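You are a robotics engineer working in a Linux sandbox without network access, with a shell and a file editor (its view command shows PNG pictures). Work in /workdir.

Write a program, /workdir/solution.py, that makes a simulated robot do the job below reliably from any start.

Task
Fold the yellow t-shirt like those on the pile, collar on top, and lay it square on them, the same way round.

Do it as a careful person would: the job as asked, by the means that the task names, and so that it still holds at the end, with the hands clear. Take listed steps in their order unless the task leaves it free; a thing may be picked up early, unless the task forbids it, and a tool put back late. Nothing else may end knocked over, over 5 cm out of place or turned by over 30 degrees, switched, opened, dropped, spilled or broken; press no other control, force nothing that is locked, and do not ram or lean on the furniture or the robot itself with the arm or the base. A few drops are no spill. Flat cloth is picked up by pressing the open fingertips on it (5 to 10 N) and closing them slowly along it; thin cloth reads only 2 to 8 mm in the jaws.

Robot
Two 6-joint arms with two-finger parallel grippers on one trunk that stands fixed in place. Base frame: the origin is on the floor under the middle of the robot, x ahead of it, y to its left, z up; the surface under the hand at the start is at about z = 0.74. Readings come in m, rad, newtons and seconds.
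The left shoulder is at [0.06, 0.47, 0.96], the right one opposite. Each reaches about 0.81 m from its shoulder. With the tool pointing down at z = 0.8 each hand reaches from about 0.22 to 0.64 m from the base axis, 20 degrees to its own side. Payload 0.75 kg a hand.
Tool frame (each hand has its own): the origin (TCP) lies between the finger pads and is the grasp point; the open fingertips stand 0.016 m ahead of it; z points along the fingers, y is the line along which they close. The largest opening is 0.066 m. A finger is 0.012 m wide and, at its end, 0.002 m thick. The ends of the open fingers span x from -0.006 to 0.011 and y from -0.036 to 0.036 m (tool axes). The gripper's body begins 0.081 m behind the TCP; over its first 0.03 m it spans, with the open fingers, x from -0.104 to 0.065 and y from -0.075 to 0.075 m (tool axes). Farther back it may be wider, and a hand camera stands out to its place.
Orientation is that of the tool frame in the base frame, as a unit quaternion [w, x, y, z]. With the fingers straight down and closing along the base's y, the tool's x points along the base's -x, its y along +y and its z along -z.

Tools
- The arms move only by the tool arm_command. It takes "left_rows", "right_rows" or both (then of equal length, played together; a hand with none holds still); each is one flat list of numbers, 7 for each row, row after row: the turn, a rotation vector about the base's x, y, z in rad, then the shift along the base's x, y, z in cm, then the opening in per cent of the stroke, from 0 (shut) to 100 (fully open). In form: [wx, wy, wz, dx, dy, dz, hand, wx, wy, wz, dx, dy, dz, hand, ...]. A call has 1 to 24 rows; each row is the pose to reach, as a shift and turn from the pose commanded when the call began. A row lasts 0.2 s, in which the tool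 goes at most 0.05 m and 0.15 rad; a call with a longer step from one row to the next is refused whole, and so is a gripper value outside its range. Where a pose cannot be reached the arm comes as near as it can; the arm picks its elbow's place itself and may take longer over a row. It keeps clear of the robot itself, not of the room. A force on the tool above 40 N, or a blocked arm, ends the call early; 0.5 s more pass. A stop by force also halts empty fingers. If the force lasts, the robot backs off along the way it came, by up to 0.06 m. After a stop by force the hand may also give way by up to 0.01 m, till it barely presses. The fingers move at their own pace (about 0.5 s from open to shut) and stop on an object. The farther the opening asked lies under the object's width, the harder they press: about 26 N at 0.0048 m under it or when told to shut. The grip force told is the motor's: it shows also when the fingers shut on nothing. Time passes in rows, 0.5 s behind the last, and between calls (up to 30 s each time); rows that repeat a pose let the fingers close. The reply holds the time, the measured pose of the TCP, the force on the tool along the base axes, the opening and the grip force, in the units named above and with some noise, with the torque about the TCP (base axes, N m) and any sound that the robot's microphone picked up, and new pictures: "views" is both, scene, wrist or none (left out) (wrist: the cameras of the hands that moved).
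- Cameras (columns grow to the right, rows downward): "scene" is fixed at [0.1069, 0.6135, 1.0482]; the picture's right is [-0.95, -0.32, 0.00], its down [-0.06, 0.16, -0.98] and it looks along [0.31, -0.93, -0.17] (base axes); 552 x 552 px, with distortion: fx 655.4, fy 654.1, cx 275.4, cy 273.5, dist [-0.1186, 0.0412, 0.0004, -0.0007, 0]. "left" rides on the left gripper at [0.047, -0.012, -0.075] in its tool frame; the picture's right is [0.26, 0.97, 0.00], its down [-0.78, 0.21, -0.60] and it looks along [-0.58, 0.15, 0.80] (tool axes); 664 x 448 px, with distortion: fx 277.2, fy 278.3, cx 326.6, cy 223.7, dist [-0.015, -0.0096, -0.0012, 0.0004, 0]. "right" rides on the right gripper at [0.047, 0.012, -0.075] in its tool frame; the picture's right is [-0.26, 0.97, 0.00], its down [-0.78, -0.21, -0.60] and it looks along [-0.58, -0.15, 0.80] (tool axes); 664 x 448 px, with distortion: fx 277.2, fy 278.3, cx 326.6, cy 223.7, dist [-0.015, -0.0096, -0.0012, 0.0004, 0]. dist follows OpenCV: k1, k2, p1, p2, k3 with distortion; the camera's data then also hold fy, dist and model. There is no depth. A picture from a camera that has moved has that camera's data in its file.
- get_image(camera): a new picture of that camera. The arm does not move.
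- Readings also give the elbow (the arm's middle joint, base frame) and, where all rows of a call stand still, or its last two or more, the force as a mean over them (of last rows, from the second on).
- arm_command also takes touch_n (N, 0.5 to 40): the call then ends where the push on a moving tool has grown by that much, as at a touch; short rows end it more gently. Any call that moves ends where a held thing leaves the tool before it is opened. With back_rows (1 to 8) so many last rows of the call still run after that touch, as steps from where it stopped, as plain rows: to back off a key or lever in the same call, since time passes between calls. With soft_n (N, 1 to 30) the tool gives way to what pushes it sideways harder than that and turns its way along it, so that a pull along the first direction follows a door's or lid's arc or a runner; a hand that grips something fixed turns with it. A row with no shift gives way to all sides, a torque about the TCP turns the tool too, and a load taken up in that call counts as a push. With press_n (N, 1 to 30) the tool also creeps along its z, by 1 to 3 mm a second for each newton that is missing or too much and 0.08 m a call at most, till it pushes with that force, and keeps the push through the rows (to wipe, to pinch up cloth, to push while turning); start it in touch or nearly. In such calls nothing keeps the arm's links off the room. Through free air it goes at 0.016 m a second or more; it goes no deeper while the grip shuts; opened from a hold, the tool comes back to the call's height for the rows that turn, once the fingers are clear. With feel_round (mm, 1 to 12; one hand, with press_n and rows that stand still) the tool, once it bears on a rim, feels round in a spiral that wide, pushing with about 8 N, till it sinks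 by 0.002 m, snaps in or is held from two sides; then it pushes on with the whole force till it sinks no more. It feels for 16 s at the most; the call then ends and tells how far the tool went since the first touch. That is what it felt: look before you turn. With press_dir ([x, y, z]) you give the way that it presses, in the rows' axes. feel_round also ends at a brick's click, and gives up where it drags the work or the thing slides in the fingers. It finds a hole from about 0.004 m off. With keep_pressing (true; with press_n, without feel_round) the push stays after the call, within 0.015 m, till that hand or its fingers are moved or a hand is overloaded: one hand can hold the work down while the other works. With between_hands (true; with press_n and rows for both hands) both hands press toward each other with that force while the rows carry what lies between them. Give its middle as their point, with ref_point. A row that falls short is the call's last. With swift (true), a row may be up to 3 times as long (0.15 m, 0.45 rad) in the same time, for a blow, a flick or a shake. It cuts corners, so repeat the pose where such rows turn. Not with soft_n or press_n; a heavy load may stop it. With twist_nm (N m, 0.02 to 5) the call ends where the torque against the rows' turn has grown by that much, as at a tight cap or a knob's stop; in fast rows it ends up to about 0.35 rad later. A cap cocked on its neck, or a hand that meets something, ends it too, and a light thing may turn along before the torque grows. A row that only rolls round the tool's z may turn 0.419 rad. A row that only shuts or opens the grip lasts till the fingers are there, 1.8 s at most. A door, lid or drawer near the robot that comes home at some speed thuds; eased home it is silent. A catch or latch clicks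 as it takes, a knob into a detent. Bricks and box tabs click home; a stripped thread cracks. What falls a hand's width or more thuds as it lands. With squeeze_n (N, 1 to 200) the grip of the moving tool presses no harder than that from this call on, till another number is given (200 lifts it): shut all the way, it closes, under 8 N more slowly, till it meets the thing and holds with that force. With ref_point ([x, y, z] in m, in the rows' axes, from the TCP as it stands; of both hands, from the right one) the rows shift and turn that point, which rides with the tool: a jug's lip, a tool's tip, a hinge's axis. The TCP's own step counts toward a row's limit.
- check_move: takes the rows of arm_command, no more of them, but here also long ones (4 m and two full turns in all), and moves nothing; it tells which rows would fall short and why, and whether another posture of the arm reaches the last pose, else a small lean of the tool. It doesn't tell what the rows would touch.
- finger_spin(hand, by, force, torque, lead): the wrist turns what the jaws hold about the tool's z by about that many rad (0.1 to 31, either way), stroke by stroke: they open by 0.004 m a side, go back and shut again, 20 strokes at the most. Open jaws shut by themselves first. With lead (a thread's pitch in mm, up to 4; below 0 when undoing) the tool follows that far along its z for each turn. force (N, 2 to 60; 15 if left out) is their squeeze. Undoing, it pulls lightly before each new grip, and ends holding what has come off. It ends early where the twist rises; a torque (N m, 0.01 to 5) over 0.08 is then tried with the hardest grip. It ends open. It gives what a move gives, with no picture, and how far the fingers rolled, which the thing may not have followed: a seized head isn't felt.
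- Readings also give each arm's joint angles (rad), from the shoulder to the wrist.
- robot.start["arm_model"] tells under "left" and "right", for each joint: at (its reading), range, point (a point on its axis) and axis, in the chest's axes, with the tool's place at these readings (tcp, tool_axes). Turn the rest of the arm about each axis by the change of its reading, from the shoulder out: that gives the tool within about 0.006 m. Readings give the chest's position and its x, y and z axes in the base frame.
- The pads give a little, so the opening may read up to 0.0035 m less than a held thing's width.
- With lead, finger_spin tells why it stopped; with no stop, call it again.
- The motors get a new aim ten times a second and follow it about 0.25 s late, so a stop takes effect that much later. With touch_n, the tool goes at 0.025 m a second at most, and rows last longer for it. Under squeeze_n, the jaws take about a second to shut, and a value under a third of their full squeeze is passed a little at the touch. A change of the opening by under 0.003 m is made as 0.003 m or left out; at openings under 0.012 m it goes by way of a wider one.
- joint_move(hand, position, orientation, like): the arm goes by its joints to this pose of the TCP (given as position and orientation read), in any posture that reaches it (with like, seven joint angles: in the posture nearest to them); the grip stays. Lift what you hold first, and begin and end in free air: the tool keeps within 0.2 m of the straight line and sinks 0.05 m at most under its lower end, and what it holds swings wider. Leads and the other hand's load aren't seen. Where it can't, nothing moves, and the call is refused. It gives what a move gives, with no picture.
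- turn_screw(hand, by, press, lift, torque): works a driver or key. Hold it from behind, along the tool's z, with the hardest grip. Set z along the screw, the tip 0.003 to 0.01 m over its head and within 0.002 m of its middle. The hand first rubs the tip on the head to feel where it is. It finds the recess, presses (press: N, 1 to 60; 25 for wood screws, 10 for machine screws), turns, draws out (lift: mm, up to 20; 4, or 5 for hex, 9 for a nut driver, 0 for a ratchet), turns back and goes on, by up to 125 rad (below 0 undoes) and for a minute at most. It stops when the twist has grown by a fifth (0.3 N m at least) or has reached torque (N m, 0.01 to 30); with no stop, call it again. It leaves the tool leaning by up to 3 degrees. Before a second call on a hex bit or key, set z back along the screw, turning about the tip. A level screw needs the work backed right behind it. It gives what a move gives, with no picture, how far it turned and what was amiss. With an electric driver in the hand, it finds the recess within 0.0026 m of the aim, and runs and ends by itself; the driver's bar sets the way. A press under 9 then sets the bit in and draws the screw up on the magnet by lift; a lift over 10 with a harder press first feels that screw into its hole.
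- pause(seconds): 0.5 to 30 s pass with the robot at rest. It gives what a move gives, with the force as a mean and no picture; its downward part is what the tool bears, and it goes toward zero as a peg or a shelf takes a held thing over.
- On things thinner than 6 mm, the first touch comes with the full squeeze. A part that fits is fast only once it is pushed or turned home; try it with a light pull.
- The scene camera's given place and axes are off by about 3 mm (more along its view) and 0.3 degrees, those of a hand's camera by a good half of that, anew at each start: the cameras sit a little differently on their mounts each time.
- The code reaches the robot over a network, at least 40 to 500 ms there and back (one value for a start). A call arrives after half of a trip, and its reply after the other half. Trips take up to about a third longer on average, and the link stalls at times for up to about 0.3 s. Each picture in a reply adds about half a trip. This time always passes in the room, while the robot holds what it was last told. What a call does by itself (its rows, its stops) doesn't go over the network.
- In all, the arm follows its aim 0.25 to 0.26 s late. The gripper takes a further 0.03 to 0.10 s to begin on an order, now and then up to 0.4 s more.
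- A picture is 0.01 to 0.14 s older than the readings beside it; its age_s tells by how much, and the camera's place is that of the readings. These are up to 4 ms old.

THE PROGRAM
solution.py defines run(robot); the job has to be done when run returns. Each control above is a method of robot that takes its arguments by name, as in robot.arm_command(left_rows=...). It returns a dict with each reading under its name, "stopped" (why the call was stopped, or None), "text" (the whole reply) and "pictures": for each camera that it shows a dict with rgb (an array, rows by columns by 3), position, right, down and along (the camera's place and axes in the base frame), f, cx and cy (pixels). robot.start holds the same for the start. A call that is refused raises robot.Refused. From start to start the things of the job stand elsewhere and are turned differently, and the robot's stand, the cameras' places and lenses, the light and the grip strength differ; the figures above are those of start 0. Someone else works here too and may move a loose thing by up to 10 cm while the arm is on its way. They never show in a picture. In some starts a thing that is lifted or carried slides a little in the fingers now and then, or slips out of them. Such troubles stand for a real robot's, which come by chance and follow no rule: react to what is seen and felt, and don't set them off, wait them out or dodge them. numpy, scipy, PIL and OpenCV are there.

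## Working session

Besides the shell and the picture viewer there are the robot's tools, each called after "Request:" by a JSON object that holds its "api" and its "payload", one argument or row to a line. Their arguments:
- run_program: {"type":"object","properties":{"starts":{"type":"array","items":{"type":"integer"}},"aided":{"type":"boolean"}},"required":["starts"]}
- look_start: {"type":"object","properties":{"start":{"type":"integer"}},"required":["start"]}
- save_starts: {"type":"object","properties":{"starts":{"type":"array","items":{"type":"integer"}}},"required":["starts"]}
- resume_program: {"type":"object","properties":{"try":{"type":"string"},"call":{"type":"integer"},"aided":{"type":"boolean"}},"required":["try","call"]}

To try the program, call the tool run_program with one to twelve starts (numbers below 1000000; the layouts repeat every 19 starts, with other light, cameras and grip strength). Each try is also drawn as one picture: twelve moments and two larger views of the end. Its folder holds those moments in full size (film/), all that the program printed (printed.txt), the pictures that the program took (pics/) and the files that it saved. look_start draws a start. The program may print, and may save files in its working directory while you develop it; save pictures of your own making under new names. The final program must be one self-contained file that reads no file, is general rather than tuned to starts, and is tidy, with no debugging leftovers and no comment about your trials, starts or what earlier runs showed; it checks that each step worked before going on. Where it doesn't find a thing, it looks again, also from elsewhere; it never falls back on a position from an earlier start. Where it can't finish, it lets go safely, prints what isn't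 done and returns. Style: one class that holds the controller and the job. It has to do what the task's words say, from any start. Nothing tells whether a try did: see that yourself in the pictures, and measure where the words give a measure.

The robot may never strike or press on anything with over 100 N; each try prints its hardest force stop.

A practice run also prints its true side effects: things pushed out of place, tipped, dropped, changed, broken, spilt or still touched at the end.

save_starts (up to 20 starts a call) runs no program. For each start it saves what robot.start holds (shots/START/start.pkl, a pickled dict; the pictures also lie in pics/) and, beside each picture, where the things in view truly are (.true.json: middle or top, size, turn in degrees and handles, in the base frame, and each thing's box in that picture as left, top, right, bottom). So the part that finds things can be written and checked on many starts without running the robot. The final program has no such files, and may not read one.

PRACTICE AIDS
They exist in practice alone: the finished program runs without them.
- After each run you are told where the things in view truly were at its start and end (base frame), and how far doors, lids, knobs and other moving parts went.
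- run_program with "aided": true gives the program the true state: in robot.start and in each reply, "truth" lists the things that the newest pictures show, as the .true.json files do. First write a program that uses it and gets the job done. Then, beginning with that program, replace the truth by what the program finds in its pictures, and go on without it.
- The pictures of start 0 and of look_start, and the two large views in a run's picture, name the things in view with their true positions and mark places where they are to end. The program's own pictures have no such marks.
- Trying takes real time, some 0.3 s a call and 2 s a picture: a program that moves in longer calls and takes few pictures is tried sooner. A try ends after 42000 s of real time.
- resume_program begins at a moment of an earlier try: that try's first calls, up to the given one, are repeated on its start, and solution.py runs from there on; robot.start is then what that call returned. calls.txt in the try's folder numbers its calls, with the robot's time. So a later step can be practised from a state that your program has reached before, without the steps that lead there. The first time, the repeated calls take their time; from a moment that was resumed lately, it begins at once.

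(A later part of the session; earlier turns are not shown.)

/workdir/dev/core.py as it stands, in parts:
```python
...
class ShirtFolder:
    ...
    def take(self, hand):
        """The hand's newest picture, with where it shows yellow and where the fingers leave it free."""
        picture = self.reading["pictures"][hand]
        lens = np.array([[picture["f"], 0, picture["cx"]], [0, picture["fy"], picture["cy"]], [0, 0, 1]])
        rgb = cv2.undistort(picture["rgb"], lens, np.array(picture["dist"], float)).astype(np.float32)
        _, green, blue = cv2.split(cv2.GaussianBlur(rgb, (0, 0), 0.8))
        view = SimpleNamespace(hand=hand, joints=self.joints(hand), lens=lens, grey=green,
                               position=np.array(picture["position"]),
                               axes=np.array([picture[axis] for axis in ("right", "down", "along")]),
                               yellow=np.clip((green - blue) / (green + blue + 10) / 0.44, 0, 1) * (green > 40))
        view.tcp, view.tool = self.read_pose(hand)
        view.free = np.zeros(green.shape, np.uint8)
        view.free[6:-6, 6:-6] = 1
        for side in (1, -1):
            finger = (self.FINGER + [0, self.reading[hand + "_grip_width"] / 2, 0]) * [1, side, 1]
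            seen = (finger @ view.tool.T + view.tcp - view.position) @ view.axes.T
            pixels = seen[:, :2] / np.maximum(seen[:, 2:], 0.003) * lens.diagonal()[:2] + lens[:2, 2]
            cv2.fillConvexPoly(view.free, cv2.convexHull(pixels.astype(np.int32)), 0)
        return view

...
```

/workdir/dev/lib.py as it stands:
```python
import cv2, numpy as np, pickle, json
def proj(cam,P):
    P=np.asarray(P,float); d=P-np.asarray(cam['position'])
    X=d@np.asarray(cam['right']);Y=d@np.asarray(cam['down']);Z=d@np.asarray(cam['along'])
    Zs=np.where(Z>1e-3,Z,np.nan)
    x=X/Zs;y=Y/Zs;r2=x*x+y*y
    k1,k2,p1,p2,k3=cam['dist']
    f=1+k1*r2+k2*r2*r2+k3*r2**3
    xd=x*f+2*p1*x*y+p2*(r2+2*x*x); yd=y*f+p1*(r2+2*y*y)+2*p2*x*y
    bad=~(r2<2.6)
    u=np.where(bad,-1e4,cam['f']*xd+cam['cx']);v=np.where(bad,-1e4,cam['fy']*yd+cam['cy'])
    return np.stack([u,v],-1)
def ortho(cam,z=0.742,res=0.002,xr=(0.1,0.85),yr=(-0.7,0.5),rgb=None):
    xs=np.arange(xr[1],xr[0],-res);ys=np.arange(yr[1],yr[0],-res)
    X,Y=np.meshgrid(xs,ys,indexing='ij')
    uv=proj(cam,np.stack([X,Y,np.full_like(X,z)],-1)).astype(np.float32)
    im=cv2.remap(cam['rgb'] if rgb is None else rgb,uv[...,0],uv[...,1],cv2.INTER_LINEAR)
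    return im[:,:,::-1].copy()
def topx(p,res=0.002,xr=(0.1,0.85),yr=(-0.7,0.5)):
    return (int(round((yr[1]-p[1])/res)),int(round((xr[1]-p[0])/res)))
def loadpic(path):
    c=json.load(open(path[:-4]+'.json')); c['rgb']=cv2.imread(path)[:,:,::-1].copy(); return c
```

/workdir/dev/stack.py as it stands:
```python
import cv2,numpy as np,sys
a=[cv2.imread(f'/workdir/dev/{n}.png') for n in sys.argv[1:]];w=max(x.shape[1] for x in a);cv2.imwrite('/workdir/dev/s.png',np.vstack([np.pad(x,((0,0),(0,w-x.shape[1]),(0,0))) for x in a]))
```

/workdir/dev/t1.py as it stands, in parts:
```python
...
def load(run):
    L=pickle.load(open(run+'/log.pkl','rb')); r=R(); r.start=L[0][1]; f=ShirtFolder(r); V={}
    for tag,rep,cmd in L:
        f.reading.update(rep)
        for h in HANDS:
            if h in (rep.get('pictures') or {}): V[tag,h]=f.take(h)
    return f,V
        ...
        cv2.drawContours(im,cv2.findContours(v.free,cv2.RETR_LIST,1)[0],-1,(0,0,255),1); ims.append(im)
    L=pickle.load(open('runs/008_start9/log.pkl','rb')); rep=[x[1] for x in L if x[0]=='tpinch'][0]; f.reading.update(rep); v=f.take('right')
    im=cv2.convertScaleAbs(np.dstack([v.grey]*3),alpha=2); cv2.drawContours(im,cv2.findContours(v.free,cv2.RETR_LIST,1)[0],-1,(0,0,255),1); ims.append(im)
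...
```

View /workdir/dev/s.png

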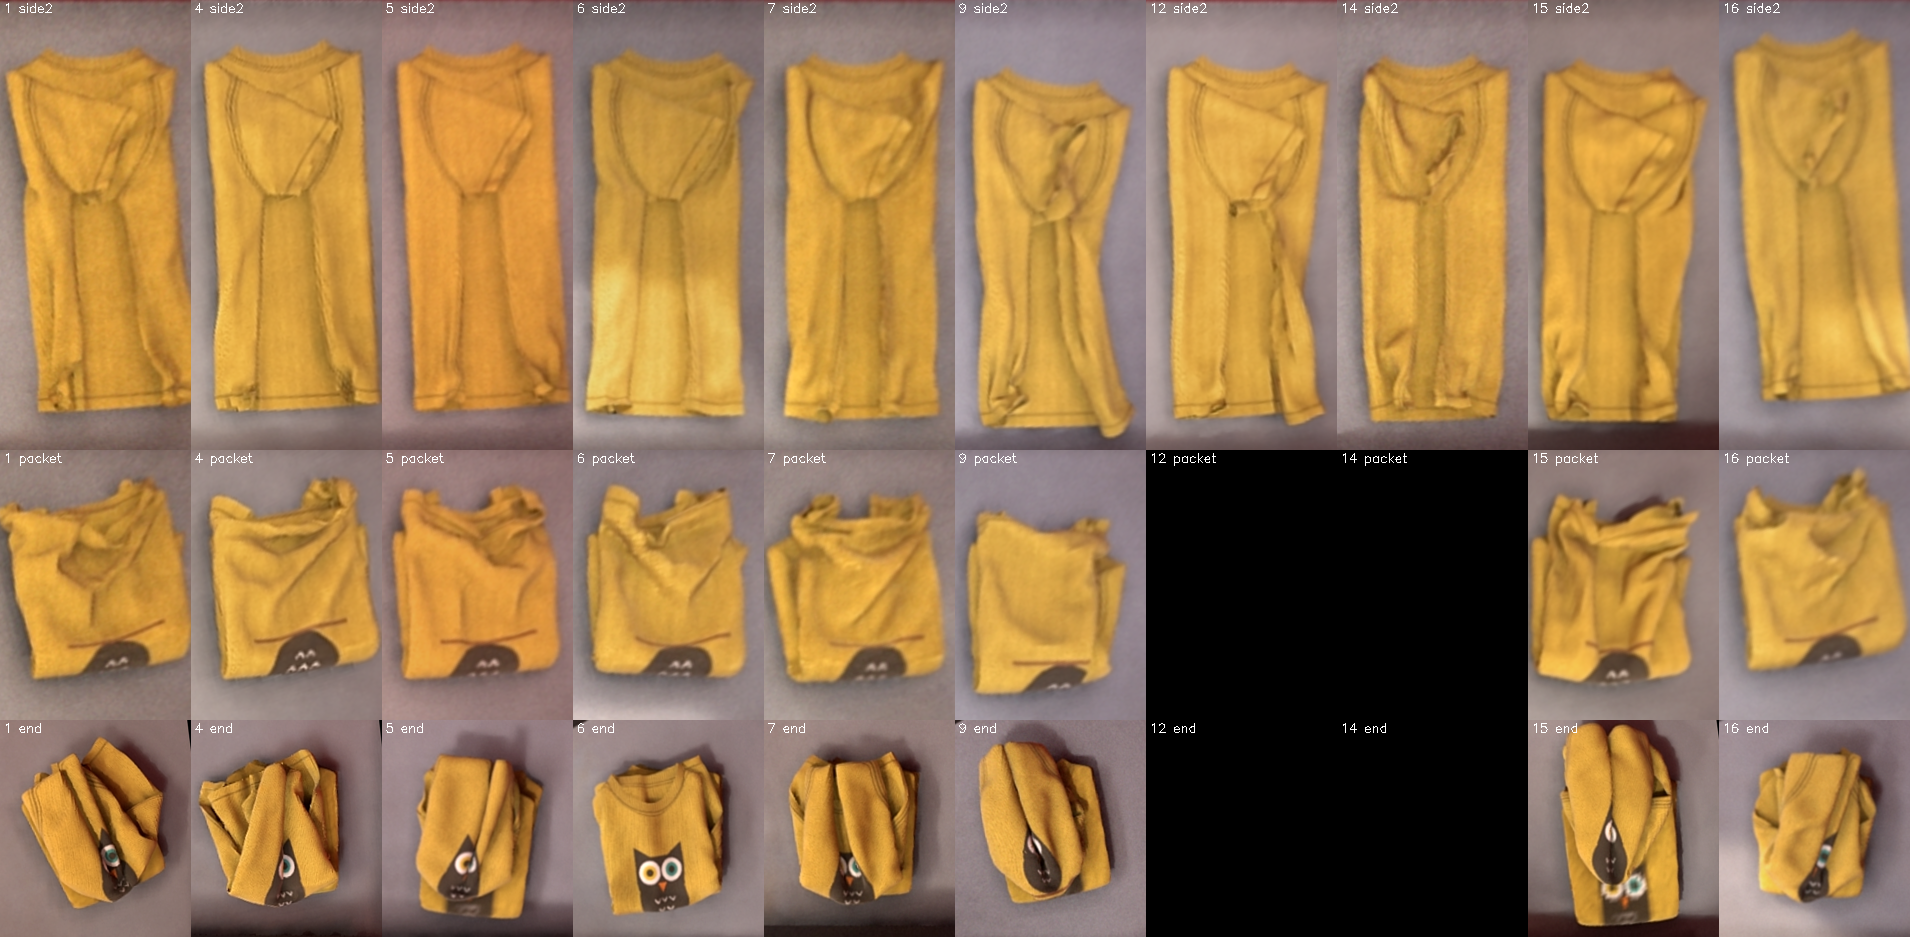

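```bash
cd /workdir && python3 dev/cal_view.py '012_start4,012_start5,012_start6,012_start7' 300 down3:scene pinch4:scene carried:scene carried:left:p250,220,560,448 lay1:scene lay2:left:p180,100,480,400; grep -A14 "== packet" runs/012_start6/trace.txt | cut -c1-120 | tail -9;  grep -h "^packet" runs/012_*/notes.txt | cut -c1-60
```

```text
   r tip=[ 0.457 -0.077  0.217] aim-p=[-2. -3.  3.] dR=[ 1. -3. -0.] F=[-9.1, -8.9, -2.4] w=0.058
t=122.9 real=1603 rows=8 {'views': 'wrist'} stop=None
   r tip=[0.459 0.    0.059] aim-p=[-3.  1.  0.] dR=[ 2. -1. -1.] F=[1.0, 0.0, 1.9] w=0.058
t=124.2 real=1606 rows=1 {} stop=None
   r tip=[0.459 0.    0.038] aim-p=[-2.  1.  2.] dR=[ 0. -1. -0.] F=[5.1, 4.3, -0.8] w=0.058
t=126.3 real=1623 rows=6 {'press_n': 7, 'press_dir': [0, 0, -1]} stop=None
   r tip=[0.458 0.001 0.025] aim-p=[-1.  0. -5.] dR=[-0.  0.  0.] F=[-1.3, -2.1, 2.6] w=0.058
t=128.7 real=1684 rows=8 {'press_n': 7, 'press_dir': [0, 0, -1]} stop=None
   r tip=[0.481 0.006 0.012] aim-p=[ 5. -5. -5.] dR=[-1. -0. -0.] F=[-5.0, -2.7, 6.5] w=0.0038
packet t=115 [0.453,-0.022,8.424,0.218] widths [0.194,0.198,
packet t=96 [0.442,0.018,-3.204,0.214] widths [0.183,0.186,0
packet t=106 [0.466,-0.019,6.78,0.215] widths [0.19,0.19,0.1
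packet t=113 [0.453,-0.019,4.711,0.222] widths [0.189,0.191,
packet t=118 [0.449,-0.006,2.149,0.22] widths [0.183,0.184,0
packet t=110 [0.448,0.002,-1.996,0.217] widths [0.179,0.183,
packet t=90 [0.443,-0.007,4.3,0.217] widths [0.183,0.187,0.1
packet t=100 [0.432,0.013,-4.635,0.203] widths [0.159,0.166,
```

View /workdir/dev/s.png

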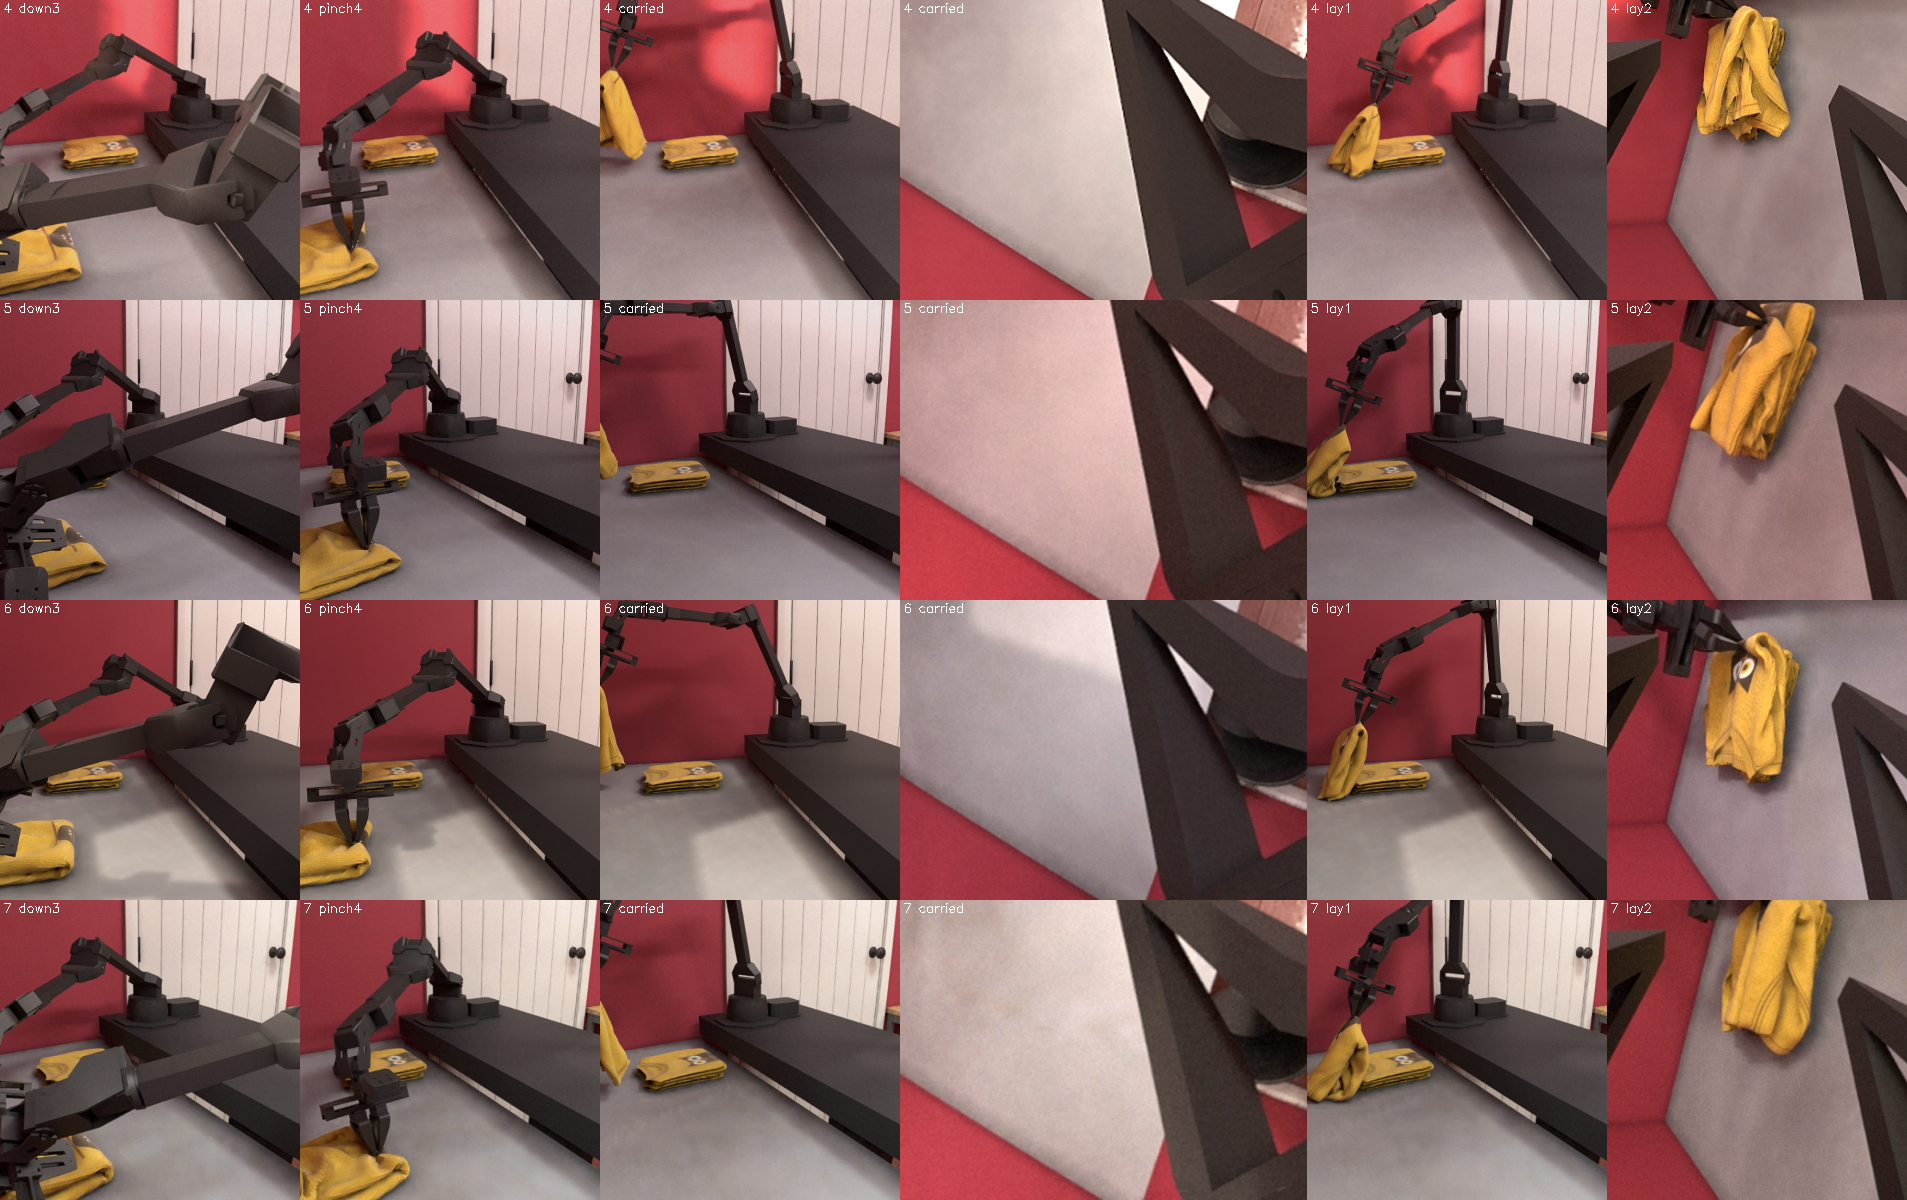

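```bash
cd /workdir && python3 - <<'EOF'
import sys; sys.path.insert(0,'dev')
from lib import *
L=pickle.load(open('runs/008_start9/log.pkl','rb')); row=[]
def f(im,t,H=300):
    im=cv2.resize(im[...,::-1],(int(H*im.shape[1]/im.shape[0]),H),interpolation=cv2.INTER_AREA); im=np.clip(im*min(2.2,235/np.percentile(im[...,2],97)),0,255).astype(np.uint8); cv2.putText(im,t,(3,14),0,.5,(255,255,255)); return im
for tag,c in (('tpinch','scene'),('tpinch','right'),('lift','scene'),('lift','right'),('carry','right')):
    rep=[x[1] for x in L if x[0]==tag][-1]; row.append(f(rep['pictures'][c]['rgb'],'008 '+tag)); print(tag,rep['right_position'],rep['right_grip_width'])
cv2.imwrite('dev/s1.png',np.hstack(row)); rows=[]
for ks in ((1,4,5,6),(7,9,15,16)):
    row=[]
    for k in ks:
        L=pickle.load(open(f'runs/012_start{k}/log.pkl','rb')); rep=[x[1] for x in L if x[0]=='carried'][-1]; row.append(f(rep['pictures']['right']['rgb'],f'{k} carried'))
    rows.append(np.hstack(row))
cv2.imwrite('dev/s2.png',np.vstack(rows))
EOF
python3 dev/stack.py s1 s2; ls runs/012_start4/film
```

```text
00_0s.png
01_23s.png
02_43s.png
03_51s.png
04_64s.png
05_74s.png
06_87s.png
07_99s.png
08_113s.png
09_127s.png
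10_147s.png
11_163s.pngTraceback (most recent call last):
  File "<stdin>", line 7, in <module>
KeyError: 'scene'
```

View /workdir/dev/s.png

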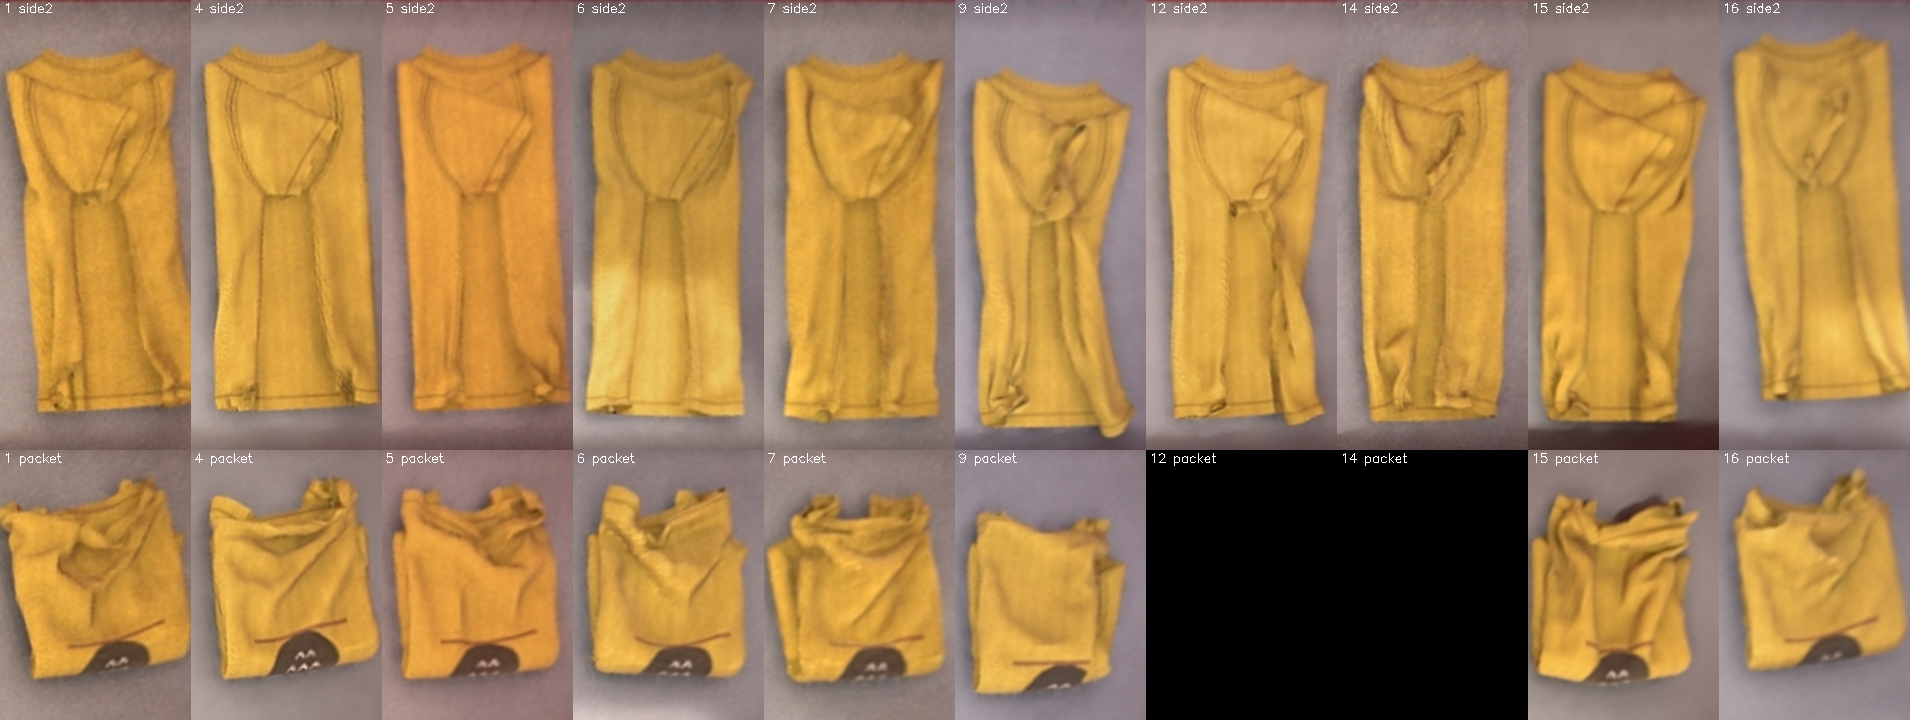

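```bash
cd /workdir && python3 - <<'EOF'
import sys; sys.path.insert(0,'dev')
from lib import *
L=pickle.load(open('runs/008_start9/log.pkl','rb')); row=[]
def f(im,t,H=260):
    im=cv2.resize(im[...,::-1],(int(H*im.shape[1]/im.shape[0]),H),interpolation=cv2.INTER_AREA); im=np.clip(im*min(2.2,235/np.percentile(im[...,2],97)),0,255).astype(np.uint8); cv2.putText(im,t,(3,14),0,.5,(255,255,255)); return im
for tag,c in (('tpinch','right'),('lift','scene'),('lift','right'),('carry','right'),('lay1','scene')):
    rep=[x[1] for x in L if x[0]==tag][-1]; row.append(f(rep['pictures'][c]['rgb'],'008 '+tag)); print(tag,rep['right_position'],rep['right_grip_width'])
cv2.imwrite('dev/s1.png',np.hstack(row)); rows=[]
for ks in ((1,4,5,6),(7,9,15,16)):
    row=[]
    for k in ks:
        L=pickle.load(open(f'runs/012_start{k}/log.pkl','rb')); rep=[x[1] for x in L if x[0]=='carried'][-1]; row.append(f(rep['pictures']['right']['rgb'],f'{k} carried'))
    rows.append(np.hstack(row))
cv2.imwrite('dev/s2.png',np.vstack(rows))
EOF
python3 dev/stack.py s1 s2
```

```text
tpinch [0.4819, -0.0214, 0.764] 0.0053
lift [0.5476, -0.0885, 0.9821] 0.005
lift [0.5476, -0.0885, 0.9821] 0.005
carry [0.5532, -0.4015, 1.0337] 0.0043
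lay1 [0.4377, -0.423, 0.8767] 0.0043
```

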